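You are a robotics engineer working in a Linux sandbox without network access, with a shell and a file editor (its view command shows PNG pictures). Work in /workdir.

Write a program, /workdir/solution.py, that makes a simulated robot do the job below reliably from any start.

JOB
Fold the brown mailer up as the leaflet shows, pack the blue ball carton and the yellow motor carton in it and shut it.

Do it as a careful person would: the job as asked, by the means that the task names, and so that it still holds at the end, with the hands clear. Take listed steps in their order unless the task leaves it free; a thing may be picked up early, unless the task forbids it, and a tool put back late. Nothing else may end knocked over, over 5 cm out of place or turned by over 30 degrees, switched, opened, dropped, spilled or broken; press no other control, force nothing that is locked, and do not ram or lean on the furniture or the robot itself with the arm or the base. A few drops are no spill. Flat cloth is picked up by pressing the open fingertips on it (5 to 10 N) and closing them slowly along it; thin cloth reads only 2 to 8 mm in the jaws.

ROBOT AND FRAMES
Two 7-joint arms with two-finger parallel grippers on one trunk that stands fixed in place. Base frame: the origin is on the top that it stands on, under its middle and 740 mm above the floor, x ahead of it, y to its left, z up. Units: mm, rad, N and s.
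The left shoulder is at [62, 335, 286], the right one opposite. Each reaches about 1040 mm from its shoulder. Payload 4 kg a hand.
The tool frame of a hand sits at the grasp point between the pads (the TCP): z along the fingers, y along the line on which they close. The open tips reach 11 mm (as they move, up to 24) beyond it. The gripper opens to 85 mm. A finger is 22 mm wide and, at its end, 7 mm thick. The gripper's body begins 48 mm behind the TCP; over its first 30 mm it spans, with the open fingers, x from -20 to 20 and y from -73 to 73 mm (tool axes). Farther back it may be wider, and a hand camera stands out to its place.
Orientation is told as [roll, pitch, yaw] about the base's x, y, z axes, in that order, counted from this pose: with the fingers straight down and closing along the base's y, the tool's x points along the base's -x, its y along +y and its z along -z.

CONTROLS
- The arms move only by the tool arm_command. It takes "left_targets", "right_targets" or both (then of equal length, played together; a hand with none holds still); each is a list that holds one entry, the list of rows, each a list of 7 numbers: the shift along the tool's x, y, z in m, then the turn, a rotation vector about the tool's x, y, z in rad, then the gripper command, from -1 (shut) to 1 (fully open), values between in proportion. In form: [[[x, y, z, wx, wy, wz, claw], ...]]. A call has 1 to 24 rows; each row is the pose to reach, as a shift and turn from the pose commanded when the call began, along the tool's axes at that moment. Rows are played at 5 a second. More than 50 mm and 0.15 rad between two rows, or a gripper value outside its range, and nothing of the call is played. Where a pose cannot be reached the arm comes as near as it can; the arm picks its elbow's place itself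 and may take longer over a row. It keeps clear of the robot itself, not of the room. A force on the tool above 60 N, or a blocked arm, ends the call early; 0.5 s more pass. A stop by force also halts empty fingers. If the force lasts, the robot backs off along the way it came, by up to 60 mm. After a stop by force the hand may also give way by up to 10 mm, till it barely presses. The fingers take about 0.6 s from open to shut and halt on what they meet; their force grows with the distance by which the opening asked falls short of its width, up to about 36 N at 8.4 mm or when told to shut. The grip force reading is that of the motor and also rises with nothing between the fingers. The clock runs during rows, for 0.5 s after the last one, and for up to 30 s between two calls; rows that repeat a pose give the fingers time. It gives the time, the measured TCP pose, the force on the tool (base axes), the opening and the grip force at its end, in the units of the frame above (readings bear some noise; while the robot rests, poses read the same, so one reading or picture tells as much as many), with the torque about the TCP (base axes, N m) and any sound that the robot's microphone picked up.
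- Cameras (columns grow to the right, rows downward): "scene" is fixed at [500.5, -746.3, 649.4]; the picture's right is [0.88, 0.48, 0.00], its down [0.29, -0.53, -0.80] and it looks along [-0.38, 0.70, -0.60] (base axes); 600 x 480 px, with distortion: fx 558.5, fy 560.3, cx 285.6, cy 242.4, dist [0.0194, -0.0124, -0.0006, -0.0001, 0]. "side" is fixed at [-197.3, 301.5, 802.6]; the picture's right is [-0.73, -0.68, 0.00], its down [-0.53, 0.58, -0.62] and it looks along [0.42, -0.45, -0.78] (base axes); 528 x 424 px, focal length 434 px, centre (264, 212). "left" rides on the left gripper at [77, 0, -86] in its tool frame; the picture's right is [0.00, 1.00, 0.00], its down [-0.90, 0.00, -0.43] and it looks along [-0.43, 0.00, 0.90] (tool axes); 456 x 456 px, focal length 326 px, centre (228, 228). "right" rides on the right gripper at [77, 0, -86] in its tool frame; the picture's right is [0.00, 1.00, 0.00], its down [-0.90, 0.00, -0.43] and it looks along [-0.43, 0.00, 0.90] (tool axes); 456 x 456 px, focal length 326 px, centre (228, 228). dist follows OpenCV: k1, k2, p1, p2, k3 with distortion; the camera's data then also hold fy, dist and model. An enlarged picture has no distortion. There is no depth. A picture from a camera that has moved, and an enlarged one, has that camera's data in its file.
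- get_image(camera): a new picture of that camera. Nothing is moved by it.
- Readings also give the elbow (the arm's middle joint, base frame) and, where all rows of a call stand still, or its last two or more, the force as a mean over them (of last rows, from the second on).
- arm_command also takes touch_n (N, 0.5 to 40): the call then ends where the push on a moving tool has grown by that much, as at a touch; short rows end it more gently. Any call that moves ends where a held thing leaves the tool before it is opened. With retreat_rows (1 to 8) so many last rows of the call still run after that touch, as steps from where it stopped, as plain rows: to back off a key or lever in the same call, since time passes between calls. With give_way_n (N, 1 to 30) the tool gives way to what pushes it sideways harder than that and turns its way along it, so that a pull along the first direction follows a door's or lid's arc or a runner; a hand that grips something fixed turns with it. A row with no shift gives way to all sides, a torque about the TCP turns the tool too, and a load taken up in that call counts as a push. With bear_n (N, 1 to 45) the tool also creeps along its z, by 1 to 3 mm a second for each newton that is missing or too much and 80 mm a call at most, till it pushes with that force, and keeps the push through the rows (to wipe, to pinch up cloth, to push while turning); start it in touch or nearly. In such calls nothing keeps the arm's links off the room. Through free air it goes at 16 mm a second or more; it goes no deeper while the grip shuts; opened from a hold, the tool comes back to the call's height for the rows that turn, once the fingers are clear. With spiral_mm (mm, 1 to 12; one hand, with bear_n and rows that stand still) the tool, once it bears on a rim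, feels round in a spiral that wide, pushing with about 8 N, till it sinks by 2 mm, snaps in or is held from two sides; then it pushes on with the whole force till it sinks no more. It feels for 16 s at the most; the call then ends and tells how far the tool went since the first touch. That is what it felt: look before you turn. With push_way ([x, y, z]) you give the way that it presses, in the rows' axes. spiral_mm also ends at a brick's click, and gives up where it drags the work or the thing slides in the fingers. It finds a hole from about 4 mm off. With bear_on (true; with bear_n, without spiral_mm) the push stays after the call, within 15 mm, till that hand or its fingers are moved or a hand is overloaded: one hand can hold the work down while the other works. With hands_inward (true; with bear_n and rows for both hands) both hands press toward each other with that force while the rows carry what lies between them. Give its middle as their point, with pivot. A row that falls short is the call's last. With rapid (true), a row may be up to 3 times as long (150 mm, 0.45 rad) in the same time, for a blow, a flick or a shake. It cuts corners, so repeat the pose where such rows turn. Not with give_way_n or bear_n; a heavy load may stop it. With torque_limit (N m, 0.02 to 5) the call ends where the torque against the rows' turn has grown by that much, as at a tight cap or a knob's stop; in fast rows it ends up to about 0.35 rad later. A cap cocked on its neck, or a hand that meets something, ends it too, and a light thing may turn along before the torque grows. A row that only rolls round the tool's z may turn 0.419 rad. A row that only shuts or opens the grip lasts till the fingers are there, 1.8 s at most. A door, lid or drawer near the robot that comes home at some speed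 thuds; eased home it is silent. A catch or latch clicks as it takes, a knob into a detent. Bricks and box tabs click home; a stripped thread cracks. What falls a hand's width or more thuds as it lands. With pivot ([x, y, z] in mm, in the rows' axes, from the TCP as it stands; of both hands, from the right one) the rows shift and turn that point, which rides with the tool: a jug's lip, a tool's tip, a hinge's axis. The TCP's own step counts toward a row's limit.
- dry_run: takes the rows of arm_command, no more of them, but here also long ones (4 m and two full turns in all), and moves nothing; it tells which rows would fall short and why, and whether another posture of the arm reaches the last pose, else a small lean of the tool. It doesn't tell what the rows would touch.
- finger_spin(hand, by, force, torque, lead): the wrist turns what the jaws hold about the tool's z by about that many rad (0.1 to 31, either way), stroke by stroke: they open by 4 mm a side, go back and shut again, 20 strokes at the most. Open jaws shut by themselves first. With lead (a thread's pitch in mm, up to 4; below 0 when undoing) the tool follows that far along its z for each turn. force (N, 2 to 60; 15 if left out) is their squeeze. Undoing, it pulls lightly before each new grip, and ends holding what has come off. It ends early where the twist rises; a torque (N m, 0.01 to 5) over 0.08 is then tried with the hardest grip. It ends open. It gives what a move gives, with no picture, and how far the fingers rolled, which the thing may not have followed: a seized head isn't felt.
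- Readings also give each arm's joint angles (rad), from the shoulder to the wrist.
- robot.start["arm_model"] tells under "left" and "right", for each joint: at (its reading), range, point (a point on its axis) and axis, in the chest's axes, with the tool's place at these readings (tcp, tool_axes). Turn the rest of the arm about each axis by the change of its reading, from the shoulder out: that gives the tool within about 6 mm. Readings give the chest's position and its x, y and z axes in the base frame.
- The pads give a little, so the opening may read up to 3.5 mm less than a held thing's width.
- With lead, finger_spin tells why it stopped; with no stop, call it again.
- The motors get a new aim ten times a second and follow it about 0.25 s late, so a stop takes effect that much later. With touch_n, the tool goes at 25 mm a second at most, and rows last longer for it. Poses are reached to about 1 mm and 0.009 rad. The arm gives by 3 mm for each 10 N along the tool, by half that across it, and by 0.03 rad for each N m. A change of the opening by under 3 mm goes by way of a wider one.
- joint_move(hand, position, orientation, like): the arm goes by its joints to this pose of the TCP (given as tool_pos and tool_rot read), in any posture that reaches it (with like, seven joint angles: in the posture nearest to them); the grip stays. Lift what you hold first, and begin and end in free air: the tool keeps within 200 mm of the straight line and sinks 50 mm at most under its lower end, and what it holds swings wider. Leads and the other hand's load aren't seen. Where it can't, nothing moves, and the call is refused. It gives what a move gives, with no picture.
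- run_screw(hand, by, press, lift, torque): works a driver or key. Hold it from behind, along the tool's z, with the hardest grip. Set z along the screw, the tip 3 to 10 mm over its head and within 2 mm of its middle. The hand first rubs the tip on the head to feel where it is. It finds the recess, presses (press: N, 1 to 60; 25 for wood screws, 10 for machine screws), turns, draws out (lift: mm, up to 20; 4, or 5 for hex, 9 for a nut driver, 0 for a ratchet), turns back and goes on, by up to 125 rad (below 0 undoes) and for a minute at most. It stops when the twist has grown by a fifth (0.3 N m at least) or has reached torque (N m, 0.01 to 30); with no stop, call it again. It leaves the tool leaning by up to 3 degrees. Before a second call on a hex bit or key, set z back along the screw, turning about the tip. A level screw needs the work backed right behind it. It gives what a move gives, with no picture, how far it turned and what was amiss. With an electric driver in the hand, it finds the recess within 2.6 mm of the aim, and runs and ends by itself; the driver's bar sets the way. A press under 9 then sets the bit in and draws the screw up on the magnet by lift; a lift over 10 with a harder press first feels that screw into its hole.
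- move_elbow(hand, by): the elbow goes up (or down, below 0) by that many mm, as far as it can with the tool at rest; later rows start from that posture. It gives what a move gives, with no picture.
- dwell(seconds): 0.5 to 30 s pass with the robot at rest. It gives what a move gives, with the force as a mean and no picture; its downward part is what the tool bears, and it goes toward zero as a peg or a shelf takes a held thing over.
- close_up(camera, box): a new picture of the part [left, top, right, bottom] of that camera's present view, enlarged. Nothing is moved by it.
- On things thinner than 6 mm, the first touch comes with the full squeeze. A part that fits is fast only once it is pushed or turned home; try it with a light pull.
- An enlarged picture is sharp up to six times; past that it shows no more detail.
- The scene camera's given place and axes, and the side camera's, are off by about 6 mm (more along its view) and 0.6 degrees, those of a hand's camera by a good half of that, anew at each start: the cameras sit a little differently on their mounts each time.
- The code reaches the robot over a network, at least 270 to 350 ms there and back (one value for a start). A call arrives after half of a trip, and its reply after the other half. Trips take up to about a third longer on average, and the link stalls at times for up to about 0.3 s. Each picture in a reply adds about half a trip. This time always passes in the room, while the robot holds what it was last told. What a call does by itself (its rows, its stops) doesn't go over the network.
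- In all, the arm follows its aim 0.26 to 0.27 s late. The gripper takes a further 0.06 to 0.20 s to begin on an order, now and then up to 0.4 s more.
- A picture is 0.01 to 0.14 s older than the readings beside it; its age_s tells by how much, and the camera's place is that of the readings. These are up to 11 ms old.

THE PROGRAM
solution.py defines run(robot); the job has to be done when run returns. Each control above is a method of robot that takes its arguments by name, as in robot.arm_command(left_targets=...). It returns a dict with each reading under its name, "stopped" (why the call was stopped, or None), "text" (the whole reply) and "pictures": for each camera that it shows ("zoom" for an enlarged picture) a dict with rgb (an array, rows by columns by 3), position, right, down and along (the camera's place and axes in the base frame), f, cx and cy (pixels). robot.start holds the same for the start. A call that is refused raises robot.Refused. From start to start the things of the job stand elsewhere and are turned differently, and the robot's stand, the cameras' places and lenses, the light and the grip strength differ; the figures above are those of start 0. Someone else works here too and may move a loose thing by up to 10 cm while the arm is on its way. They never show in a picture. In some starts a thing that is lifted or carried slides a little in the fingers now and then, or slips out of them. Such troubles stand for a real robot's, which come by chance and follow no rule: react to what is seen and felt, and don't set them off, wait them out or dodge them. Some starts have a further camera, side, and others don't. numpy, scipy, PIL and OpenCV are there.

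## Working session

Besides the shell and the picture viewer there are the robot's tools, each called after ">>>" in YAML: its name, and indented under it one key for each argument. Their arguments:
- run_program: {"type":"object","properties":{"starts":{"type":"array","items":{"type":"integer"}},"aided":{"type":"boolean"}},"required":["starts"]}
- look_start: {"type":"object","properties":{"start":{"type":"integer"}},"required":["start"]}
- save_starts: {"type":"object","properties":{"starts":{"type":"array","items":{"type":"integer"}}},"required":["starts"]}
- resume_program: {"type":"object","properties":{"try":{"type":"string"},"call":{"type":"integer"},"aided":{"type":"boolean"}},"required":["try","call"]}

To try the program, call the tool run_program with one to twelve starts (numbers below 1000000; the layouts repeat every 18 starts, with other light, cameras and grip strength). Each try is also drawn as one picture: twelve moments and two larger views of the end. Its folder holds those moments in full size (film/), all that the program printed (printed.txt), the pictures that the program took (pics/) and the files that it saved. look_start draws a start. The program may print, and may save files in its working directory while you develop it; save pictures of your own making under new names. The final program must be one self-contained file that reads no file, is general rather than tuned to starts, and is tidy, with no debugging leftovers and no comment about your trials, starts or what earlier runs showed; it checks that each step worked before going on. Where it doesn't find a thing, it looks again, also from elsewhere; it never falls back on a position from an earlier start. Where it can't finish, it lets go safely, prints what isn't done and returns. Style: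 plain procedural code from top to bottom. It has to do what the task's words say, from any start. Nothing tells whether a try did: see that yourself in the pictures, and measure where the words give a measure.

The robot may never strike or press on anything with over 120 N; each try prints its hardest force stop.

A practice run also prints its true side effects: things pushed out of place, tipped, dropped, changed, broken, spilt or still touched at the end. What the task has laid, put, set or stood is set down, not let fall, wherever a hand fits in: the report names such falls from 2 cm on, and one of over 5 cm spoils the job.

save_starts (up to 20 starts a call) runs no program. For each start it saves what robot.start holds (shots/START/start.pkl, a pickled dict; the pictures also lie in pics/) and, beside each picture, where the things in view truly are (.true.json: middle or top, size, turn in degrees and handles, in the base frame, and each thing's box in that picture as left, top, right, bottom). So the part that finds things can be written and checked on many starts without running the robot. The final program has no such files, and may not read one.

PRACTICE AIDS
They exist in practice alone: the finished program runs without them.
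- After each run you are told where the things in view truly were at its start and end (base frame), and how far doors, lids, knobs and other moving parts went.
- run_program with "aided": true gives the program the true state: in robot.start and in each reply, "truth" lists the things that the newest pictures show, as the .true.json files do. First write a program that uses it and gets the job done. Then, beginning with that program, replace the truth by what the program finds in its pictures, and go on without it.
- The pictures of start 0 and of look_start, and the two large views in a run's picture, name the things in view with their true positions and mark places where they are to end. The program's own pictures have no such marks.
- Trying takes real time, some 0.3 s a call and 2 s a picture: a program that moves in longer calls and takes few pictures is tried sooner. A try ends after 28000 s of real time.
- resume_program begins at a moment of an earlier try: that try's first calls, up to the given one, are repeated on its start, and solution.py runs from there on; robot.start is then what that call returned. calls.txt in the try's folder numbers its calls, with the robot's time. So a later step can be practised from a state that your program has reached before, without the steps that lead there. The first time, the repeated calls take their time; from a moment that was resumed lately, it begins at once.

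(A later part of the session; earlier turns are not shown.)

```bash
cd /workdir && cat src/e_hold.py src/h_run.py
```

```text
# ---------------------------------------------------------------- holding and placing the mailer

def front_grip(u, tilt, camera):
    """A pinch on the front wall; tilt leans the wrist towards +u, and camera is the side that the camera faces."""
    return tips(vec(u, -54, 27), lean(tilt, U, camera * U))


GRIPS = {(u * s, tilt * s, camera): front_grip(u * s, tilt * s, camera)
         for u, tilt in ((58, 10), (48, 24), (30, 0)) for s in (1, -1) for camera in (1, -1)}


def grips_opposite(s):
    return {key: [grip] for key, grip in GRIPS.items() if key[0] * s < -40}


def tilted(grip, roll, pitch=0.0):
    """The grip with the mailer's side at +u raised by roll and its lid raised by pitch."""
    T, foot = rot(V, -roll) @ rot(U, pitch), vec(-93 * np.sign(roll), -54, 0)
    return foot + T @ (grip[0] - foot) + Z, T @ grip[1], grip[2]


def approach(hand, pose, swivel, balls):
    """Brings a hand down to a pose in the mailer's frame. A mailer that nobody holds is looked at first."""
    if S.holder is None:
        park(OTHER[hand], balls)
    rise(hand)
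    swing_to(hand, above(placed(pose)), swivel)
    if S.holder is None:
        expected = S.place
        look(quick=True)
        if apart(expected, S.place) > 15:
            raise Failed('the mailer has been moved')
    work(hand, [above(pose), pose, pose])


def enter(plan, part):
    """Brings the hand for a part of the plan to the start of its path, and returns that hand and that path."""
    approach(plan.hand[part], plan.path[part][0], plan.swivel[part], plan.balls[part])
    return plan.hand[part], plan.path[part]


def check_pinch(hand):
    if not 0.8 < width(hand) < 7:
        raise Failed('the card is not between the fingers')


def take_hold(hand, key, swivel, balls):
    """Lowers the open fingers over the front wall, which may lean out, and shuts them on it."""
    if (hand, key) == (S.holder, S.grip):
        return
    let_go()
    grip, out = GRIPS[key], 0 if S.locked else 30
    astride = opened(shifted(grip, -out / 2 * V), 34 + out)
    approach(hand, shifted(astride, 50 * Z), swivel, balls)
    if work(hand, [astride], step=6, touch_n=12):
        raise Failed('the fingers came down on the front wall')
    S.holder, S.grip, S.folds['front'] = hand, key, 90
    work(hand, [opened(grip, 32), opened(grip, 18), grip, grip, grip])
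    check_pinch(hand)


def hold_front(plan):
    take_hold(plan.hand['hold'], plan.key['hold'], plan.swivel['hold'], plan.balls['hold'])
    return plan.hand['hold'], GRIPS[plan.key['hold']]


def let_go(opening=30.0):
    if S.grip and not S.locked:
        S.folds['front'] = 78
    hand, S.holder, S.grip = S.holder, None, None
    if hand:
        if S.aim[hand][2] < opening and width(hand) > 0.8:
            set_grip(hand, opening)
        glide(hand, [shifted(S.aim[hand], 50 * Z)], step=20)
        rise(hand)


def pressing(u, v, R, opening=0.0):
    """The pose with the lowest corner of the fingertips a little above a spot of the flat card."""
    down = R.T @ -Z
    corner = vec(11 * np.clip(down[0] * 50, -1, 1), (opening / 2 + 3.3) * np.clip(down[1] * 50, -1, 1), -3)
    return tips(vec(u, v, 13), R, opening, corner + 3 * unit(down * vec(0, 1, 1)))


def touch_card(hand, pose):
    if not work(hand, [shifted(pose, -16 * Z)], step=2, touch_n=2):
        raise Failed('the fingers did not meet the card')
    S.holder = hand


def bear_down(hand, pose, force):
    """A hand that stands at a pressing pose presses the card on the bench and keeps pressing."""
    touch_card(hand, pose)
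    for _ in range(3):
        press(hand, force, 3, bear_on=True)
        if S.readings[hand + '_contact_force'][2] > 0.6 * force:
            return
    raise Failed('the holding hand does not press on the card')


def place_in(hand, grip):
    """The place of a thing that a hand holds with this grip."""
    p, R, _ = S.aim[hand]
    M = R @ grip[1].T
    return vec(*(p - M @ grip[0])[:2], bearing(M[:, 0]))


def slide(hand, key, places):
    """Slides the mailer through these places by its front wall."""
    balls = np.vstack(ease_at(hand, [above(GRIPS[key]), GRIPS[key]], places, swivels=(0,))[2])
    if (hand, key) == (S.holder, S.grip):
        park(OTHER[hand], balls)
    take_hold(hand, key, 0.0, balls)
    places = places + np.linspace(1, 0, len(places))[:, None] * wrap(S.place - places[0])
    try:
        lead(hand, [placed(shifted(GRIPS[key], Z), place) for place in places[1:]] + [placed(GRIPS[key], places[-1])], 25)
    finally:
        S.place = place_in(hand, GRIPS[key])
    check_pinch(hand)
    look()
    if apart(S.place, places[-1]) > 30:
        raise Failed('the mailer did not follow the hand')


def plan_here(ways):
    return choose(ways, S.place[None], np.zeros(1))


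def drag(goal):
    """Draws the flat blank some way towards goal with a fingertip, which slips on it for half of its stroke."""
    shift = unplaced((goal * vec(1, 1, 0), DOWN, 0))[0]
    shift *= min(1, 65 / length(shift))
    starts = {(turn, camera): pressing(*-0.4 * shift[:2], lean(30, heading(turn), camera * heading(turn)))
              for turn in range(0, 360, 30) for camera in (1, -1)}
    plan = plan_here([way_of(work={key: [pose, shifted(pose, 1.8 * shift)] for key, pose in starts.items()})])
    if plan.margin < -15:
        raise Failed('no hand reaches the flat blank')
    hand, path = enter(plan, 'work')
    touch_card(hand, path[0])
    press(hand, 8, 3, shift=frames(S.place)[1] @ (1.8 * shift))
    let_go()
    S.place = S.place + (goal - S.place) * min(1, 65 / apart(goal, S.place))
    look()


def arrange_flat(ways):
    """Picks a way to do a step on the flat blank, which has no handle, and drags it only if it has to."""
    plan = plan_here(ways)
    for _ in range(6):
        if plan.margin >= 10:
            break
        places = S.place + grid(range(-180, 181, 12), range(-180, 181, 12), [0])
        places = places[(footing(places) > 10) | (apart(places, S.place) < 1)]
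        other = choose(ways, places, apart(places, S.place) / 5 + 10)
        if other.score <= plan.score:
            break
        drag(other.place)
        plan = plan_here(ways)
    return plan


def arrange_folded(ways):
    """Picks a way to do a step, and first slides the mailer if there is a better place for it."""
    plan, legs = plan_here(ways), []
    grips = {(hand, key): [above(grip), grip] for hand in HANDS for key, grip in GRIPS.items()}
    for spacing in (30, 18):
        if plan.margin >= 20 and plan.score > -10:
            break
        chart = explore(S.place, spacing, footing, grips, (S.holder, S.grip))
        reached = np.isfinite(chart.cost[0]) & (footing(chart.places) > 8)
        other = choose(ways, chart.places[reached], chart.cost[0, reached]) if reached.any() else plan
        if other.score > plan.score:
            plan, legs = other, legs_to(chart, other.place, (other.hand.get('hold'), other.key.get('hold')))
    for (hand, key), places in legs:
        slide(hand, key, places)
    return plan


def arrange(ways):
    plan = arrange_folded(ways) if folded('front') else arrange_flat(ways)
    if plan.margin < -15:
        raise Failed('the arms cannot reach the mailer as this step needs')
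    return plan


# ---------------------------------------------------------------- the job

def back_off():
    """Lets go and takes both hands up, each first back along its fingers, the holding one last."""
    for hand in sorted(HANDS, key=lambda hand: hand == S.holder):
        S.aim[hand] = p, R, opening = measured(hand)
        if p[2] < CLEAR - 30:
            try:
                if width(hand) > max(opening, 0) + 0.8:
                    set_grip(hand, width(hand) + 16)
                glide(hand, [shifted(S.aim[hand], -50 * R[:, 2])], step=12)
                rise(hand)
            except (Failed, S.robot.Refused) as trouble:
                print(f'The {hand} hand could not back off: {trouble}')
    S.holder = S.grip = S.carrier = None
    try:
        stand_clear()
    except (Failed, S.robot.Refused) as trouble:
        print(f'The hands could not stand clear: {trouble}')


def persist(step, *arguments):
    """Does a step. After a failure it lets go, looks again and starts anew, elsewhere if an arm was blocked."""
    S.shunned = []
    for attempts_left in range(4, -1, -1):
        try:
            if attempts_left < 4 and step is not survey:
                look([name for name in fold_leeway() if name[0] != 'inner' and (name not in ('lid', 'flap') or step is shut_lid)])
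            return step(*arguments)
        except (Failed, S.robot.Refused) as trouble:
            if isinstance(trouble, Blocked):
                S.shunned.append(S.place)
            back_off()
            if not attempts_left:
                raise Failed(trouble)
            print(f'Trying again, since {trouble}.')


def begin(robot):
    S.robot, S.readings, S.model, S.clicks = robot, dict(robot.start), robot.start['arm_model'], 0
    S.holder = S.grip = S.carrier = None
    S.place, S.folds, S.locked, S.cartons, S.packed = vec(250, 0, 90), dict(FLAT), [], {}, {}
    S.blocks, S.walls = {}, [(Z, 5000.0)]
    S.aim = {hand: (None, None, min(width(hand), 85.0)) for hand in HANDS}
    S.aim = {hand: measured(hand) for hand in HANDS}
    S.mounts = {name: np.zeros(len(MOUNT_LEEWAY)) for name in robot.start['pictures']}
    S.casts = {name: np.zeros(2, np.float32) for name in S.mounts}
    for name, picture in robot.start['pictures'].items():
        balance([view_of(name, picture)])


JOB = (('finding the blank', survey), ('raising the front wall', raise_front), ('raising the back wall', raise_back),
       ('folding in the first two ears', fold_ears), ('folding in the other two ears', fold_ears),
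       ('locking the first side wall', roll_side), ('locking the other side wall', roll_side),
       ('packing the blue carton', pack, 'blue'), ('packing the yellow carton', pack, 'yellow'),
       ('folding the first wing', fold_wing), ('folding the other wing', fold_wing), ('shutting the lid', shut_lid))


def run(robot):
    begin(robot)
    for done, (_, step, *arguments) in enumerate(JOB):
        try:
            persist(step, *arguments)
        except Failed as trouble:
            print(f'Stopped, since {trouble}. Not done: ' + ', '.join(entry[0] for entry in JOB[done:]) + '.')
            return
    back_off()
    print('The mailer is folded, packed and shut.')
```

```bash
cd /workdir && cat src/f_steps.py
```

```text
# ---------------------------------------------------------------- the walls

def lifting(u, deg, overlap):
    """Upright shut fingers with their narrow side against the edge of the front wall as it rises."""
    radius = 60.5 - overlap
    return tips(vec(u, -54 - radius * cos(deg), radius * sin(deg) - 0.5), lean(0, -V, -V), 0.0, CORNER)


def ploughing(u, f, deg, radius, tilt=38.0, turn=0.0):
    """Leaning shut fingers under the front wall (f = -1) or the back wall (f = 1) as it is folded by deg."""
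    way = f * cos(turn) * V + sin(turn) * U
    return tips(swung(vec(u, 54 * f, CARD / 2), f * V, deg, radius), lean(tilt, way, way), 0.0, CORNER)


def front_path(u, tilt, turn):
    rising = [lifting(u, *at) for at in ((0, 8), (5, 8), (12, 8), (22, 8), (30, 7), (45, 6), (60, 5), (70, 4))]
    return ([shifted(lifting(u, 0, -9.5), 9 * Z), lifting(u, 0, -4.5)] + rising + [lifting(u, 70, -12), lifting(u, 15, -25)]
            + [ploughing(u, -1, deg, radius, tilt, turn) for deg, radius in [(12, 80)] + [(d, 50) for d in range(18, 147, 8)]])


def raise_front():
    """Lifts the front wall by its edge, then folds it well past upright so that it stays up."""
    if folded('front'):
        return
    holds = {(turn, camera): [pressing(0, 30 + abs(turn) / 4, lean(25, heading(90 + turn), camera * heading(90 + turn)), 80)]
             for turn in (0, 25, -25, 50, -50) for camera in (1, -1)}
    paths = {(u, turn): front_path(u, 35, turn) for u, turn in ((30, 0), (-30, 0), (30, 30), (-30, -30))}
    plan = arrange([way_of(0, [(0, -40, 0)], swept({'front': 30}, {'front': 90}, {'front': 145}), hold=holds, work=paths)])
    holder, path = enter(plan, 'hold')
    bear_down(holder, path[0], 35)
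    hand, path = enter(plan, 'work')
    work(hand, path[1:10], step=2.5)
    work(hand, path[10:14], step=10)
    work(hand, path[14:], step=8)
    wait(4)
    work(hand, path[:20:-1] + [shifted(path[20], -30 * V)], step=12)
    rise(hand)
    let_go()
    confirm({'front': 85})


def back_path(s, turn):
    R = ploughing(0, 1, 0, 0, turn=turn)[1]
    spiral = ((20, 15, 198), (20, 30, 195), (20, 45, 192), (0, 60, 188), (0, 80, 175), (-20, 95, 150), (-20, 98, 120),
              (-20, 98, 80), (-20, 100, 50), (-20, 115, 50), (-20, 130, 52), (-20, 138, 54), (-20, 142, 54))
    return ([tips(vec(35 * s, v, z), R, 0.0, CORNER) for v, z in ((305, 30), (254, 16))]
            + [ploughing(u * s, 1, deg, radius, turn=turn) for u, deg, radius in spiral])


def raise_back():
    """Tips the blank so that a finger gets under the lid, then folds the back wall well past upright."""
    if folded('back'):
        return
    ways = []
    for s in (1, -1):
        moving = np.vstack([swept({'back': 15}, {'back': 60}, {'back': 150}), grid((100 * s, 160 * s, 222 * s), (-55, 55), [50])])
        ways.append(way_of(
            s, [(-150 * s, -10, 0), (0, 54, 0)], moving, work={turn: back_path(s, turn * s) for turn in (0, 25)},
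            hold={key: [grip, tilted(grip, 25 * s, 14)] for key, grip in GRIPS.items() if abs(key[0]) < 50},
            hold_side={(turn, camera): [pressing(-150 * s, -10, lean(38, way, rot(Z, camera) @ way))]
                       for turn in (0, 30) for way in [-s * cos(turn) * U - sin(turn) * V] for camera in (0, 90, -90)}))
    plan = arrange(ways)
    holder, grip = hold_front(plan)
    work(holder, [tilted(grip, 0, 14), tilted(grip, 25 * plan.side, 14)], step=10)
    check_pinch(holder)
    hand, path = enter(plan, 'work')
    work(hand, path[1:2], step=15)
    work(holder, [tilted(grip, 0, 14), tilted(grip, 0, 5)], step=10, turn=0.08)
    let_go()
    S.folds['back'] = 5
    S.holder = hand
    approach(holder, plan.path['hold_side'][0], plan.swivel['hold_side'], None)
    bear_down(holder, plan.path['hold_side'][0], 25)
    work(hand, path[2:], step=12)
    press(hand, 15, 10)
    depth = S.aim[hand][0][2] - 5.3
    for force in (25, 33, 33, 33, 38, 38, 42, 42):
        if S.aim[hand][0][2] > depth:
            press(hand, force, 7)
    wait(2)
    work(hand, path[:9:-1] + [shifted(path[10], 90 * V)], step=12)
    rise(hand)
    let_go()
    S.folds.update({('back ear', 1): -18, ('back ear', -1): -18})
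    confirm({'back': 84, 'front': 72})


def sweeping(s, f, crease, radius, gain, deg):
    """Leaning shut fingers on the outer face of an ear or wing with an upright crease, as it is folded by deg."""
    turn = -5 + min(deg, 150) * gain
    way = s * cos(turn) * U - f * sin(turn) * V
    R, face = lean(38, way, way), s * sin(deg) * U + f * cos(deg) * V
    point = crease + radius * (s * cos(deg) * U - f * sin(deg) * V) + face * (CARD / 2 + 6.3 * abs(face @ R[:, 1]))
    return tips(point, R, 0.0, CORNER)


def sweep_path(s, f, crease, radius, gain, most):
    arc = [sweeping(s, f, crease, radius, gain, deg) for deg in np.linspace(0, most, 13)]
    behind = shifted(arc[0], 32 * f * V)
    return [shifted(behind, 60 * s * U), behind] + arc


def sweep(hand, path, s, seconds):
    """Folds an ear or wing far past square, so that it springs back to square, and leaves it."""
    work(hand, path[:2], step=25)
    work(hand, path[2:], step=9)
    wait(seconds)
    work(hand, [path[12], path[10], path[8], shifted(path[8], 70 * s * U)], step=20)


def ear_paths(s):
    return (sweep_path(s, 1, vec(90.2 * s, 54, 28), 33, 0.28, 165),
            sweep_path(s, -1, vec(90.2 * s, -54, 28), 33, 0.16, 150))


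def fold_ears():
    """Folds in the two ears of one side."""
    sides = [s for s in (1, -1) if not (folded(('back ear', s)) and folded(('front ear', s)))]
    if not sides:
        return
    plan = arrange([way_of(s, work={0: sum(ear_paths(s), [])}, hold=grips_opposite(s)) for s in sides])
    hold_front(plan)
    hand, _ = enter(plan, 'work')
    for path in ear_paths(plan.side):
        sweep(hand, path, plan.side, 2)
    rise(hand)
    confirm({('back ear', plan.side): 86, ('front ear', plan.side): 82})


def nudge_path(u, turn):
    arc = [ploughing(u, 1, deg, 50, turn=turn) for deg in (70, 95, 80)]
    away = shifted(arc[0], 90 * V)
    return [away, shifted(arc[0], 10 * V)] + arc[1:] + [away]


def side_pose(s, point, opening, tilt, finger):
    """A hand at a side wall; point is the outer face of its inner finger (-1) or the pad of its outer finger (1)."""
    R = lean(tilt, s * U, -V)
    outward = np.sign(R[:, 1] @ (s * U))
    return tips(point, R, opening, outward * finger * (opening / 2 + 6.3 * (finger < 0)) * V)


def side_paths(s):
    """The paths that get under a side wall, raise it, crease its top down on the ears and roll the rest over them."""
    crease = vec(93 * s, -8, CARD / 2)
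    under = [side_pose(s, vec(238 * s, -8, 25), 0, 25, -1), side_pose(s, vec(203 * s, -8, 12), 0, 38, -1)]
    rising = [side_pose(s, swung(crease, s * U, deg, radius), opening, 38, -1) for deg, radius, opening in
              ((25, 106, 0), (50, 104, 0), (70, 100, 0), (70, 100, 28), (70, 100, 55), (85, 98, 55))]
    rolling = [side_pose(s, vec(u * s, -8, z), opening, tilt, 1) for u, z, opening, tilt in
               ((115, 52, 55, 38), (97, 44, 55, 38), (97, 54, 28, 34), (96, 46, 20, 22), (96, 38, 34, 14),
                (95, 30, 38, 0), (95, 20, 36, 0), (95, 13, 30, 0), (95, 12, 20, 0))]
    return under, rising, rolling


def lock_side(hand, s):
    """Squeezes the rolled wall, drags its tabs down to their slots and presses them home. Returns whether they clicked."""
    grip, clicks = side_pose(s, vec(94.5 * s, -8, 12), 9, 0, 1), S.clicks
    work(hand, [opened(grip, 20), opened(grip, 12), opened(grip, 6), opened(grip, 0), opened(grip, 0)], step=3)
    work(hand, [opened(grip, 7)] * 3 + [opened(shifted(grip, -7 * Z), 7)], step=2)
    work(hand, [opened(grip, 7), opened(grip, 40)], step=4)
    over = tips(vec(88 * s, -8, 82), grip[1])
    work(hand, [opened(over, 40), over, over], step=20)
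    for v in (0, 24, -20):
        top = shifted(over, v * V - 20 * Z)
        work(hand, [shifted(top, 9 * Z)], step=15)
        work(hand, [top], step=3)
        press(hand, 20, 8)
        work(hand, [shifted(top, 15 * Z)], step=10)
        if S.clicks >= clicks + 2:
            break
    return S.clicks > clicks


def roll_side():
    """Raises one side wall and rolls it over the ears until its tabs click into their slots."""
    ways = []
    for s in (s for s in (1, -1) if s not in S.locked):
        holds = {key: path + [tilted(path[0], 12 * s)] for key, path in grips_opposite(s).items()}
        ways.append(way_of(s, [(85 * s, 0, 0), (-93 * s, -20, 0)], grid((160 * s, 222 * s), (-55, 0, 55), [30]),
                           work={0: sum(side_paths(s), [])}, hold=holds))
        if not S.locked:
            ways[-1].parts['nudge'] = {turn: nudge_path(30 * s, turn * s) for turn in (0, 30, 55)}
    if not ways:
        return
    plan = arrange(ways)
    s = plan.side
    holder, grip = hold_front(plan)
    if 'nudge' in plan.path:
        hand, path = enter(plan, 'nudge')
        work(hand, path[1:2], step=25)
        work(hand, path[2:3], step=6)
        work(hand, path[3:4], step=2)
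        work(hand, path[4:], step=20)
    under, rising, rolling = side_paths(s)
    hand, _ = enter(plan, 'work')
    work(holder, [tilted(grip, 12 * s)], step=10, turn=0.08)
    check_pinch(holder)
    work(hand, under[1:], step=15)
    work(holder, [grip], step=10, turn=0.08)
    work(hand, rising, step=11)
    S.folds.update({('outer', s): 50, ('top', s): 40, ('inner', s): 60})
    work(hand, rolling[:2], step=6)
    work(hand, rolling[2:4], step=2.5, turn=0.05)
    work(hand, rolling[4:6], step=4, turn=0.06)
    work(hand, rolling[6:], step=3)
    if not lock_side(hand, s):
        raise Failed('the tabs of a side wall did not click home')
    rise(hand)
    S.folds.update({('top', s): 85, ('inner', s): 95})
    confirm({('outer', s): 90})
    S.locked.append(s)


# ---------------------------------------------------------------- the lid

LID_HINGE = vec(0, 57.5, 62)
FLAP_HINGE = vec(0, 62, 166.3)


def wing_path(s):
    return sweep_path(s, 1, vec(82.5 * s, 61, 122), 36, 0.35, 172)


def lid_grip(u, height, tilt, camera):
    return tips(vec(u, FLAP_HINGE[1], height), lean(tilt, U, camera * U))


def over_lid(grip):
    """The open hand above the upright lid, which leans back a little."""
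    return opened(shifted(grip, (250 - grip[0][2]) * Z + 10 * V), 64)


def pinch_lid(plan, part):
    hand, (_, grip, *_) = enter(plan, part)
    if work(hand, [opened(shifted(grip, 10 * V), 64)], step=8, touch_n=12):
        raise Failed('the fingers came down on the flap')
    work(hand, [opened(shifted(grip, 10 * V), 30), opened(grip, 15), grip, grip, grip], step=4)
    check_pinch(hand)
    return hand


def fold_wing():
    """One hand holds the lid by its top while the other folds a wing."""
    ways = []
    for s in (s for s in (1, -1) if not folded(('wing', s))):
        grips = {(tilt, camera): lid_grip(0, 152, -s * tilt, camera) for tilt in (0, 12) for camera in (1, -1)}
        ways.append(way_of(s, work={0: wing_path(s)}, hold_lid={key: [over_lid(grip), grip] for key, grip in grips.items()}))
    if not ways:
        return
    plan = arrange(ways)
    let_go()
    S.holder = pinch_lid(plan, 'hold_lid')
    hand, path = enter(plan, 'work')
    sweep(hand, path, plan.side, 5)
    rise(hand)
    let_go(50)
    confirm({('wing', plan.side): 95})


def bending(camera, deg):
    """The pinch on the flap with the flap bent forward by deg."""
    (p, R, _), T = lid_grip(0, 175, 0, camera), rot(U, deg)
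    return FLAP_HINGE + T @ (p - FLAP_HINGE), T @ R, 0.0


def bend_flap(plan):
    """Creases the flap so that it stays bent forward by about 40 degrees."""
    hand, path = pinch_lid(plan, 'bend'), plan.path['bend']
    work(hand, path[2:], step=10, turn=0.09)
    S.folds['flap'] = 40
    wait(5)
    work(hand, [path[7], path[6], path[5], opened(path[5], 30)], step=10, turn=0.09)
    work(hand, [opened(shifted(path[5], -70 * path[5][1][:, 2]), 30)], step=15)


def on_lid(deg, along):
    """A point of the lid once it has come down by deg from upright, and the way that its outer face looks."""
    return LID_HINGE + along * (cos(deg) * Z - sin(deg) * V), cos(deg) * V + sin(deg) * Z


def touching(point, face, finger, opening, tilt, camera):
    """An open hand whose front (-1) or rear (1) fingertip touches the card at point."""
    R = lean(tilt, -V, camera * U)
    return tips(point + (CARD / 2 + 3.15) * face, R, opening, vec(0, finger * np.sign(R[1, 1]) * (opening / 2 + 3.15), -3.15))


def tuck_path(camera):
    """The front finger leads the flap's edge in behind the front wall; then the rear finger takes the lid down."""
    path = []
    for lid, flap, along, opening, tilt in (
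            (-6, 15, 45, 30, 15), (-2, 42, 45, 30, 15), (14, 46, 44, 35, 15), (30, 50, 42, 45, 15), (42, 60, 39, 45, 22),
            (47, 75, 37, 45, 30), (48, 95, 35, 45, 32), (49, 114, 34, 45, 32), (57, 114, 34, 45, 31), (64, 114, 34, 45, 30)):
        point, face = on_lid(lid + flap, along)
        path.append(touching(point - LID_HINGE + on_lid(lid, 104.3)[0], face, -1, opening, tilt, camera))
    return path + [touching(*on_lid(lid, along), 1, opening, tilt, camera) for lid, along, opening, tilt in
                   ((68, 63, 45, 20), (71, 62, 70, 10), (80, 62, 72, 8), (90, 62, 72, 8), (94, 62, 72, 8))]


def shut_lid():
    """With one finger behind the mailer, the other hand bends the flap, tucks it in and presses the lid down."""
    backs = {turn: ploughing(0, 1, 84, 34, 45, turn) for turn in (0, 30, -30)}
    plan = arrange([way_of(
        on_bench=grid((-93, 93), (-54, 54), [0]),
        bend={camera: [over_lid(bending(camera, 0))] + [bending(camera, deg) for deg in range(0, 71, 10)] for camera in (1, -1)},
        tuck={camera: tuck_path(camera) for camera in (1, -1)},
        hold_back={turn: [shifted(pose, 45 * V), pose] for turn, pose in backs.items()})])
    let_go()
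    holder, path = enter(plan, 'hold_back')
    S.holder = holder
    work(holder, [shifted(path[1], 8 * V)], step=15)
    work(holder, path[1:], step=3)
    if S.folds['flap'] < 25:
        bend_flap(plan)
    hand, path = enter(plan, 'tuck')
    for pose in path[1:]:
        work(hand, [pose], step=6, turn=0.07)
    wait(5)
    work(hand, [shifted(path[-1], 60 * Z)], step=8)
    rise(hand)
    work(holder, plan.path['hold_back'][:1], step=15)
    let_go()
    S.folds['flap'] = 90
    confirm({'lid': 91}, 10)
```

```bash
cd /workdir && cat src/d3_look.py src/g_pack.py
```

```text
# ---------------------------------------------------------------- looking

def regions(mask, size):
    """The connected parts of a mask that are at least size cells wide, as masks over its flattened cells."""
    kernel = cv2.getStructuringElement(cv2.MORPH_ELLIPSE, (size, size))
    count, labels = cv2.connectedComponents(cv2.morphologyEx(mask.astype(np.uint8), cv2.MORPH_OPEN, kernel))
    return [labels.ravel() == label for label in range(1, count)]


def straight_side(cells, turns):
    """The one of these bearings towards which a patch of cells has its longest straight side."""
    out = cells @ heading(turns).T
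    return turns[np.argmax((out > np.quantile(out, 0.999, axis=0) - 30).sum(0))]


def easel_block(cells, front):
    """The leaflet's stand, from the cells that it covers or hides. It faces the bench's front, more or less."""
    way = heading(straight_side(cells, front + np.arange(-35, 35.1, 1)))
    foot, along = np.quantile(cells @ way, 0.999) + 8, np.cross(Z, way)
    spread = cells[cells @ way > foot - 45] @ along
    spare = max(EASEL[0] - np.ptp(spread), 10)
    return (np.array([cos(26) * way + sin(26) * Z, -way, along, -along]),
            vec(cos(26) * foot, EASEL[1] + 15 - foot, spread.max() + spare, spare - spread.min()), EASEL[2])


def map_bench(views):
    """Finds the bench's edges, the walls and what else stands on the bench, by the colour round the blank."""
    shape = (181, 221)
    cells = grid(np.linspace(-800, 1000, shape[0]), np.linspace(-1100, 1100, shape[1]), [0])
    blank = covered(vec(*S.place[:2], 5000), cells, posed('mailer', S.place, {}))
    away = 10 * cv2.distanceTransform((~blank).reshape(shape).astype(np.uint8), cv2.DIST_L2, 5).ravel()
    shown, bare, wooden, red = np.zeros((4, len(cells)))
    for name in {view.name for view in views}:
        own = [view for view in views if view.name == name]
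        visible = np.array([seen(view, cells) & (length(cells - view.eye) < (1100 if name in HANDS else 1700)) for view in own])
        tints = np.array([read(cv2.blur(view.tint, (5, 5)), pixels(view, cells)) for view in own])
        beside = tints[visible & (away > 15) & (away < 80)]
        if len(beside) > 100:
            tints -= np.median(beside[beside.sum(-1) < np.median(beside.sum(-1)) + 0.02], 0)
            shown += visible.sum(0)
            bare += (visible & (np.abs(tints) < vec(0.03, 0.04)).all(-1)).sum(0)
            wooden += (visible & (tints.sum(-1) > 0.4)).sum(0)
            red += (visible & coloured(tints, 'tray')).sum(0)
    bare = (bare > 0.3 * shown) & ~blank
    top = cells[max(regions((bare | (away < 15)).reshape(shape), 5), key=np.sum) & bare]
    front = straight_side(top, S.place[2] - 90 + np.arange(-55, 55.1, 0.5))
    S.edges = [(way, np.quantile(top @ way, 0.999) + 3) for way in heading(front + vec(0, 90, 180, 270))]
    S.walls, S.blocks, stand = [], {}, np.zeros((0, 3))
    for k in (1, 2, 3):
        depth = edge_distance(cells, [S.edges[k]])
        beyond = (depth < -20) & (depth > -200) & (edge_distance(cells, S.edges[:k] + S.edges[k + 1:]) > 0) & (shown > 0)
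        if k == 2 or np.sum(beyond & (wooden > 0.5 * shown)) <= 0.3 * np.sum(beyond):
            S.walls.append(S.edges[k])
        else:
            S.blocks['things on the next table', k] = -S.edges[k][0][None], vec(-S.edges[k][1] - 172), 12.0
    taken = (shown > 0) & ~bare & (away > 15) & (edge_distance(cells, S.edges) > 10)
    for k, part in enumerate(sorted(regions(taken.reshape(shape), 9), key=np.sum, reverse=True)):
        if np.mean(red[part] > 0.5 * shown[part]) > 0.25:
            S.blocks[k] = make_block(cells[part], 25)
        elif len(stand) and cKDTree(stand).query(cells[part])[0].min() > 150:
            S.blocks[k] = make_block(cells[part], EASEL[2])
        else:
            stand = np.vstack([stand, cells[part]])
            S.blocks['leaflet'] = easel_block(stand, front)


def fixed_views():
    return [take_view(name) for name in S.mounts if name not in HANDS]


def survey():
    """Finds the flat blank, measures the cameras' seats against it and maps the bench."""
    views = fixed_views() + [take_view(hand) for hand in HANDS]
    found = search(views, 'mailer')
    if found and found.share > 0.2:
        S.place = found.place
    first = min(HANDS, key=lambda hand: length(S.aim[hand][0][:2] - S.place[:2]))
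    home = above(S.aim[first])
    views = pan(first) + fixed_views()
    swing_to(first, home, 0.0)
    views += pan(OTHER[first]) + fixed_views()
    found = search([view for view in views if view.name in HANDS], 'mailer')
    if found:
        found = fit(views, 'mailer', found.place, {}, {}, (25, 18, 12, 8, 5, 4, 3), tuple(S.mounts))
    if not found or found.share < 0.6:
        raise Failed('the flat blank was not found')
    S.place, S.folds = found.place, dict(FLAT)
    map_bench(views)
    S.cartons = {name: found.place for name in CARTONS for found in [search(views, name)] if found}


def views_of(points):
    """Pictures of the fixed cameras and of the hands' cameras that have some of these points in view."""
    return fixed_views() + [take_view(hand) for hand in HANDS if share_seen(hand, measured(hand), points) > 0.15]


def fold_leeway():
    """How far each fold that can move may have moved since it was last seen."""
    leeway = {name: 6.0 for name in ('front', 'back', 'lid', 'flap')}
    for s in (1, -1):
        leeway['wing', s] = 6.0
        if s not in S.locked:
            leeway.update({('front ear', s): 6.0, ('back ear', s): 6.0, ('outer', s): 3.0, ('inner', s): 3.0})
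    return {name: slack if abs(S.folds.get(name, 0)) > 5 else 1.5 for name, slack in leeway.items()}


def positions(name):
    """The ways in which a fold may stand. A side wall's three folds go together."""
    if name[0] != 'outer':
        return [{name: angle} for angle in range(0, 121, 10)]
    return [dict(zip((name, ('top', name[1]), ('inner', name[1])), angles))
            for angles in ((0, 0, 0), (20, 0, 0), (40, 0, 0), (45, 25, 35), (50, 40, 60), (70, 50, 70), (90, 85, 95))]


def match_mailer(views, unsure):
    """Fits the mailer to the pictures: where it was, else round about. The unsure folds may stand at any angle."""
    found = fit(views, 'mailer', S.place, S.folds, fold_leeway(), (10, 6, 4))
    if found.share < 0.6:
        ranked = rank(views, 'mailer', S.place + grid(range(-132, 133, 12), range(-132, 133, 12), range(-42, 43, 6)), S.folds, 9)
        other = best_fit(views, 'mailer', ranked, S.folds, fold_leeway(), (14, 9, 6, 4))
        if other.share > found.share + 0.15:
            found = other

    def merit(change):
        good, count = agreement(views, 'mailer', found.place, {**found.folds, **change})
        return 1.15 * good - count

    for name in unsure:
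        change = max(positions(name), key=merit)
        if merit(change) > merit({}) + 8:
            found = fit(views, 'mailer', found.place, {**found.folds, **change}, {**fold_leeway(), name: 10.0}, (8, 5, 4))
    return found


def look(unsure=(), quick=False):
    """Finds how the mailer lies now. Unless quick, a free hand goes to look too in case of doubt or surprise."""
    views = views_of(spots(mailer_points(S.folds), S.place))
    for tries in range(3):
        found = match_mailer(views, unsure)
        surprise = any(abs(found.folds.get(name, 0) - S.folds.get(name, 0)) > 20 for name in unsure)
        if found.share > 0.5:
            if found.doubt < 1.5 or apart(found.place, S.place) > 3 * found.doubt:
                S.place = found.place
            if quick or tries == 2 or (found.doubt < 1.5 and not surprise):
                S.folds = found.folds
                return
        if quick or tries == 2:
            break
        views = views + go_and_see(spots(mailer_points(S.folds), S.place), [view for view in views if view.name in HANDS])
    if not quick:
        raise Failed('the mailer was not found')


def folded(name):
    return S.folds.get(name, 0) > (50 if name == 'front' else 60)


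def confirm(expected, tolerance=25):
    """Checks in pictures that these folds stand about as expected."""
    S.folds.update(expected)
    look(list(expected))
    if any(S.folds[name] < angle - tolerance for name, angle in expected.items()):
        raise Failed('a fold has sprung back')


def find_carton(name):
    """The place of a carton, seen by a hand's camera from nearby."""
    views = []
    for tries in range(4):
        guess = S.cartons.get(name, S.place)
        points = spots(grid((-40, 0, 40), (-30, 30), [20]), guess)
        if tries == 0:
            views = views_of(points)
        elif tries < 3 or name in S.cartons:
            views += go_and_see(points, [view for view in views if view.name in HANDS])
        found = search(views, name)
        if found and found.share > 0.35:
            S.cartons[name] = found.place
            near = [view for view in views if view.name in HANDS and length(view.eye - points.mean(0)) < 560]
            found = fit(near, name, found.place, {}, {}, (8, 5, 4)) if near else None
            if found and found.share > 0.45 and found.doubt < 5:
                S.cartons[name] = found.place
                return found.place
    raise Failed(f'the {name} carton was not found')


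# ---------------------------------------------------------------- the cartons

LEANS = ((12, 1), (26, 1), (26, -1))    # tilts and camera sides with which a hand stays clear of the open lid
CARRY = 90.0


def carton_grip(name, tilt, camera, lift=0.0):
    """A grip across a carton, in its own frame, with the wrist leaning along its length."""
    _, wide, high = CARTONS[name]
    point = vec(-10 * sin(tilt), 0, TRAY_FLOOR + lift + high - 12.5 + 11 * sin(tilt))
    p, R, _ = tips(point, lean(tilt, U, camera * U), wide)
    return p, R, wide - 10


def in_mailer(place):
    """A carton's middle in the mailer's frame."""
    return unplaced((place * vec(1, 1, 0), np.eye(3), 0))[0]


def is_packed(name):
    """Looks for a carton and tells whether it lies in the mailer."""
    spot = in_mailer(find_carton(name))
    if (np.abs(spot[:2]) < (72, 40)).all():
        S.packed[name] = spot
    return name in S.packed


def berth(name):
    """The place for a carton in the mailer's frame: the yellow one goes beside the blue one, or else on it."""
    if name == 'blue':
        return vec(-26, 4, -90)
    u = S.packed['blue'][0]
    return vec(next(spot for spot in (u + 56, u - 56, u) if abs(spot) < 45 or spot == u), 4, -90)


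def picks(name, place, leans):
    """The ways to pick a carton up at a place, the easiest first."""
    found = []
    for hand, (tilt, camera), flip in product(HANDS, leans, (0, 180)):
        path = [above(carton_grip(name, tilt, camera)), carton_grip(name, tilt, camera, 50)]
        (margin,), (swivel,), (balls,) = ease_at(hand, path, [place + flip * Z], swivels=(0, -20, 20, -45, 45, -70, 70))
        found.append(SimpleNamespace(hand=hand, lean=(tilt, camera), place=place + flip * Z, margin=margin,
                                     swivel=swivel, balls=balls))
    return sorted(found, key=lambda pick: -pick.margin)


def check_carton(name, hand):
    if abs(width(hand) - CARTONS[name][1] + 1.5) > 5:
        raise Failed(f'the {name} carton is not in the fingers')


def pick_up(name, pick):
    """Looks at a carton once more from just above it, grips it and lifts it."""
    hand, grip, wide = pick.hand, carton_grip(name, *pick.lean), CARTONS[name][1]
    park(OTHER[hand], pick.balls)
    travel(hand, placed(opened(shifted(grip, 130 * Z), wide + 20), pick.place), pick.swivel)
    found = fit([take_view(hand)], name, pick.place, {}, {}, (12, 8, 5, 4))
    if found.share < 0.3 or apart(found.place, pick.place) > 25:
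        raise Failed(f'the {name} carton has been moved')
    pick.place = found.place
    low = placed(grip, pick.place)
    glide(hand, [opened(shifted(low, 30 * Z), wide + 20)], step=25)
    if glide(hand, [opened(low, wide + 20)], step=4, touch_n=6) and measured(hand)[0][2] > low[0][2] + 5:
        raise Failed(f'the fingers came down on something beside the {name} carton')
    glide(hand, [opened(S.aim[hand], wide + 4)] + [opened(S.aim[hand], grip[2])] * 3)
    check_carton(name, hand)
    S.carrier = hand
    glide(hand, [shifted(low, 10 * Z), shifted(low, CARRY * Z)], step=15)
    check_carton(name, hand)


def carry(name, pick, goal):
    """Carries a carton low over the bench and round the lid, or high over everything if there is no such way."""
    def over_bench(places):
        return edge_distance(places * vec(1, 1, 0), S.edges) - 15

    hand, grip = pick.hand, carton_grip(name, *pick.lean, CARRY)
    start, points = place_in(hand, grip), spots(mailer_points(S.folds), S.place)
    S.blocks['lid'] = make_block(points[points[:, 2] > 70], 225)
    chart = explore(start, 30, over_bench, {(hand, name): [grip]}, (hand, name))
    del S.blocks['lid']
    reached = chart.places[np.isfinite(chart.cost[1])]
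    end = reached[np.argmin(apart(reached, goal))]
    places = np.vstack([start] + [leg[1][1:-1] for leg in legs_to(chart, end, (hand, name))] + [goal])
    _, swivels, balls = ease_at(hand, [above(grip), grip], places)
    park(OTHER[hand], np.vstack(balls))
    if apart(end, goal) < 70:
        lead(hand, [placed(grip, place) for place in places[1:]], 35)
    else:
        travel(hand, placed(grip, goal), swivels[-1])
    check_carton(name, hand)


def set_down(name, pick, place, most):
    """Lowers a carton until it rests, and lets go unless that is more than most mm above the bench."""
    hand, low = pick.hand, placed(carton_grip(name, *pick.lean), place)
    glide(hand, [shifted(low, (CARRY - 10) * Z)], step=15)
    if not glide(hand, [shifted(low, -10 * Z)], step=4, touch_n=5) or measured(hand)[0][2] > low[0][2] + most:
        glide(hand, [shifted(low, CARRY * Z)], step=15)
        raise Failed(f'the {name} carton did not come to rest where it should')
    rest = opened(S.aim[hand], CARTONS[name][1] + 7)
    S.carrier, S.cartons[name] = None, place
    glide(hand, [rest] * 3)
    glide(hand, [shifted(rest, 20 * Z), shifted(rest, 160 * Z)], step=20)


def move_carton(name, pick, goal):
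    """Takes a carton to the place that goal() tells. If that fails with the carton in hand, it is taken back."""
    pick_up(name, pick)
    try:
        carry(name, pick, goal())
        look(quick=True)
        set_down(name, pick, goal(), 25)
    except Failed:
        if S.carrier and width(pick.hand) > CARTONS[name][1] - 7:
            carry(name, pick, pick.place)
            set_down(name, pick, pick.place, 60)
        raise


def pack(name):
    """Puts a carton in the open mailer and checks that it lies there."""
    def goal():
        return spots(berth(name)[None] * vec(1, 1, 0), S.place)[0] + (S.place[2] + berth(name)[2]) * Z

    let_go()
    if is_packed(name):
        return
    options = picks(name, S.cartons[name], LEANS)
    options = [pick for pick in options if pick.margin > max(min(options[0].margin - 8, 25), -15)]
    if not options:
        raise Failed(f'no hand reaches the {name} carton')
    plan = arrange([way_of(workers=(pick.hand,), work={k: [placed(carton_grip(name, *pick.lean), berth(name))]})
                    for k, pick in enumerate(options)])
    let_go()
    move_carton(name, options[plan.key['work']], goal)
    if not is_packed(name):
        raise Failed(f'the {name} carton is not in the mailer')
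```

```bash
cd /workdir && cat dev/sec.sh dev/aid.py dev/res.py; ls runs/041_start49 | head -30; grep -n "" runs/041_start49/log.txt | wc -l; cat runs/041_start49/printed.txt | tail -20
```

```text
#!/bin/sh
# sec.sh RUNDIR FROM TO [COLS] [DROP-REGEX] : compact log between call numbers; folds that did not change are left out
python3 - "$@" <<'P'
import sys,re
run,a,b=sys.argv[1],int(sys.argv[2]),int(sys.argv[3]); cols=int(sys.argv[4]) if len(sys.argv)>4 else 190; drop=sys.argv[5] if len(sys.argv)>5 else None
n=0; last={}
for l in open(f'/workdir/runs/{run}/log.txt'):
    l=l.rstrip()
    if l.startswith('#'): n=int(l.split()[0][1:])
    if not a<=n<=b: continue
    l=re.sub(r' q\[[^]]*\]','',l).replace('arm_c ','').replace('np.float64',''); l=re.sub(' +',' ',l).replace('[ ','[')
    l=re.sub(r'^(#\d+) \d+/\d+ ',r'\1 ',l); l=re.sub(r'stopped in row (\d+) \([a-z ]+\): the force on the tool changed.{0,32}',r'TOUCH\1',l)
    if drop and re.search(drop,l): continue
    if l.startswith(('#','==')):
        now=dict(re.findall(r' ([+\-a-z]+)=(-?\d+)',l)); now.pop('rt',None); m=re.search(r' @\S+',l); now['@']=m and m.group(0)
        l=re.sub(r' ([+\-a-z]+)=(-?\d+)',lambda m:'' if last.get(m.group(1))==m.group(2) else m.group(0),l)
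        if m and last.get('@')==now['@']: l=l.replace(now['@'],'')
        if m: last=now
        l=re.sub(r'^(#\d+ (?:joint |dwell |move_ )?)\S*?([a-z_]+>?[a-z_]*) ([lr] tip)',r'\1\2 \3',l)
        l=re.sub(r' F\[([^]]*)\]',lambda m:'' if max(abs(float(x)) for x in m.group(1).split())<2 else m.group(0),l)
    print(l[:cols])
P


# ================================================================ development overlay
import pickle, time, sys, traceback
np.set_printoptions(suppress=True, precision=1, linewidth=220)
_log = open('log.txt', 'w'); _T = {}; _N = [0, time.time(), 0]; _call = call
def log(*a): print(*a, file=_log, flush=True)
_NAMES = {'front wall': 'front', 'back wall': 'back', 'lid': 'lid', 'tuck flap': 'flap'}
for _w, _s in (('right', 1), ('left', -1)):
    for _a, _b in (('front ear',) * 2, ('back ear',) * 2, ('outer wall', 'outer'), ('wall top', 'top'), ('inner wall', 'inner'), ('lid wing', 'wing')):
        _NAMES[f'{_w} {_a}'] = (_b, _s)
def _note(r):
    for t in r.get('truth') or []: _T[t['name'].replace('brown mailer ', '')] = t
def _short(k): return k if isinstance(k, str) else '+-'[k[1] < 0] + ''.join(w[0] for w in k[0].split())
def true_folds(): return {k: _T[n]['now'] for n, k in _NAMES.items() if n in _T}
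def true_place():
    t = _T.get('brown mailer'); return None if t is None else vec(*t['centre'][:2], t['yaw'])
def state():
    if 'brown mailer' not in _T: return ''
    t = _T['brown mailer']
    return ' '.join(f'{_short(k)}={a:.0f}' for k, a in true_folds().items() if abs(a) >= 2) + f' @{t["centre"][0]:.0f},{t["centre"][1]:.0f},{t["yaw"]:.0f}' + (f' tilt{t["tilt"]}' if t['tilt'] else '')
def call(control, **kw):
    try: r = _call(control, **kw)
    except S.robot.Refused as e:
        _N[0] += 1; log(f'#{_N[0]} REFUSED {control} {kw.get("hand")} {str(e)[:300]}'); raise
    _N[0] += 1; _note(r)
    h = kw.get('hand') or ('left' if 'left_targets' in kw else 'right' if 'right_targets' in kw else None)
    who = [f.name for f in traceback.extract_stack()[-7:-1] if f.name not in ('glide', 'work', '<module>', 'run', 'persist', '_persist')]
    line = f'#{_N[0]} {time.time()-_N[1]:.0f}/{S.readings["time_s"]:.0f} {control[:5]} {">".join(who[-3:])}'
    if h and hasattr(S, 'place'):
        p, R, _ = unplaced(measured(h)); M = frames(S.place)[1]
        line += f' {h[0]} tip{(p + R[:, 2] * tip_length(width(h))).round().astype(int)} F{M.T @ S.readings[h + "_contact_force"]} w{width(h)} q{np.array(S.readings[h + "_joint angles"])}'
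    extra = [l[:260] for l in r['text'].split('\n') if l and not l.startswith(('left_', 'right_', 'time_s', 'chest', 'left joints', 'right joints', 'stopped in'))]
    if control not in ('get_image', 'close_up'): log(line, state(), (r.get('stopped') or '')[:90], extra or '')
    return r
def keep(tag, views, **more):
    _N[2] += 1
    views = [{**vars(v), 'rgb': cv2.imencode('.png', v.rgb)[1]} for v in views]
    views = [{k: x for k, x in v.items() if k in ('name', 'rgb', 'eye', 'R', 'focal', 'centre', 'dist', 'balls')} for v in views]
    pickle.dump(dict(tag=tag, views=views, truth=dict(_T), true_folds=true_folds(), true_place=true_place(), n=_N[0],
                     readings={k: v for k, v in S.readings.items() if k not in ('pictures', 'truth', 'text')},
                     S={k: v for k, v in vars(S).items() if k not in ('robot', 'readings', 'views', 'room')}, **more), open(f'look{_N[2]:03}.pkl', 'wb'))
_choose = choose
def choose(ways, places, effort):
    t = time.time(); plans = p = _choose(ways, places, effort)
    log(f'  choose {len(places)} {time.time()-t:.1f}s', p.place, 'side', p.side, f'margin {p.margin:.0f} score {p.score:.0f}', p.hand, p.key, {k: float(v) for k, v in p.swivel.items()})
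    return plans
_detours = detours
def detours(hand, goal):
    r = _detours(hand, goal)
    if r[0]: log('  detour', hand, vec(*S.readings[hand + '_joint angles']), r[0][0][2], goal, r[0][0][0].round())
    return r
def report(tag): print(f'#{_N[0]} t{S.readings["time_s"]:.0f} {tag}', end='; '); log('==', tag, f'rt={time.time()-_N[1]:.0f}', state())
_begin, _persist, _match, _look, _map, _find, _search, _back_off = begin, persist, match_mailer, look, map_bench, find_carton, search, back_off
CHEAT = False
def begin(robot): _note(robot.start); _begin(robot)
def persist(step, *a):
    try: _persist(step, *a)
    except Failed: raise
    except Exception:
        log(traceback.format_exc()); raise
    report(step.__name__)
    pickle.dump({k: v for k, v in vars(S).items() if k not in ('robot', 'readings')}, open(f'state{_N[0]:03}.pkl', 'wb'))
def back_off():
    log('!! back_off', repr(sys.exc_info()[1])); _back_off()
def _errors(place, folds):
    tf = true_folds(); bad = {_short(k): f'{folds.get(k, 0):.0f}/{a:.0f}' for k, a in tf.items() if abs(folds.get(k, 0) - a) > 6}
    return wrap(place - true_place()), bad
def match_mailer(views, unsure):
    t = time.time(); keep(traceback.extract_stack()[-4].name, views, unsure=list(unsure)); r = _match(views, unsure)
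    log(f'  look{_N[2]:03} {[v.name[:2] for v in views]} {r.good}/{r.count} doubt {r.doubt:.1f} {time.time()-t:.1f}s', *(_errors(r.place, r.folds) if _T else ()))
    return r
def look(unsure=(), quick=False):
    try: _look(unsure, quick)
    except Failed:
        if not (_T and CHEAT): raise
        log('  MISS failed'); print('MISS', end='; '); S.place = true_place(); S.folds.update(true_folds())
    if _T:
        e, _ = _errors(S.place, S.folds); tf = true_folds()
        if apart(e, 0 * e) > 7 or any(abs(S.folds.get(k, 0) - tf.get(k, 0)) > 20 for k in unsure if k in tf):
            log('  MISS', e); print('MISS', end='; ')
            if CHEAT: S.place = true_place(); S.folds.update(tf)
def map_bench(views):
    keep('survey', views); _map(views)
    log('  room', [(round(float(bearing(w))), round(float(o))) for w, o in S.edges], len(S.walls), [(b[2], b[1][-4:].round()) for b in S.blocks.values()], _errors(S.place, {}) if _T else S.place)
    log('  mounts', {k: v.round(1).tolist() for k, v in S.mounts.items()})
_CN = {'blue': 'blue ball carton', 'yellow': 'yellow motor carton'}
def search(views, kind):
    r = _search(views, kind)
    if kind in _CN and len(views) < 12: keep('carton', views, kind=kind)
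    t = _T.get(_CN.get(kind, 'brown mailer'))
    log(f'  search {kind} look{_N[2]:03}', len(views), r and f'{r.place} {r.good}/{r.count} doubt {r.doubt:.1f}', t and (t['centre'], t['yaw'], t['tilt']))
    return r
"""res.py RUNDIR CALL JOBINDEX : writes dev/resume.py, an overlay that restores the state saved at that call."""
import sys, base64
run, n, k = sys.argv[1], int(sys.argv[2]), int(sys.argv[3])
import pickle; model = pickle.load(open('/workdir/shots/0/start.pkl', 'rb'))['arm_model']
blob = base64.b64encode(open(f'/workdir/runs/{run}/state{n:03}.pkl', 'rb').read()).decode()
open('/workdir/dev/resume.py', 'w').write(f'''
import base64
def begin(robot):
    _note(robot.start); vars(S).update(pickle.loads(base64.b64decode({blob!r}))); S.robot, S.readings = robot, dict(robot.start); _N[0] = {n}; S.model = {model!r}
JOB = JOB[{k}:]
''')
calls.txt
film
film.png
log.txt
look001.pkl
look002.pkl
look003.pkl
look004.pkl
look005.pkl
look006.pkl
look007.pkl
look008.pkl
look009.pkl
look010.pkl
look011.pkl
look012.pkl
look013.pkl
look014.pkl
look015.pkl
look016.pkl
look017.pkl
look018.pkl
look019.pkl
look020.pkl
look021.pkl
look022.pkl
look023.pkl
look024.pkl
look025.pkl
look026.pkl
657
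#36 t67 survey; #71 t155 raise_front; Trying again, since a fold has sprung back.
#179 t421 raise_back; #206 t479 fold_ears; #243 t542 fold_ears; #291 t642 roll_side; #344 t752 roll_side; #372 t815 pack; Trying again, since the yellow carton did not come to rest where it should.
#461 t980 pack; #487 t1037 fold_wing; #528 t1119 fold_wing; Trying again, since the left hand did not get through (stopped in row 13 (left hand): the arm was blocked (upper arm on something outside); the commanded pose is now the measured one).
MISS; Trying again, since the card is not between the fingers.
Trying again, since a fold has sprung back.
Trying again, since a fold has sprung back.
Stopped, since a fold has sprung back. Not done: shutting the lid.
```

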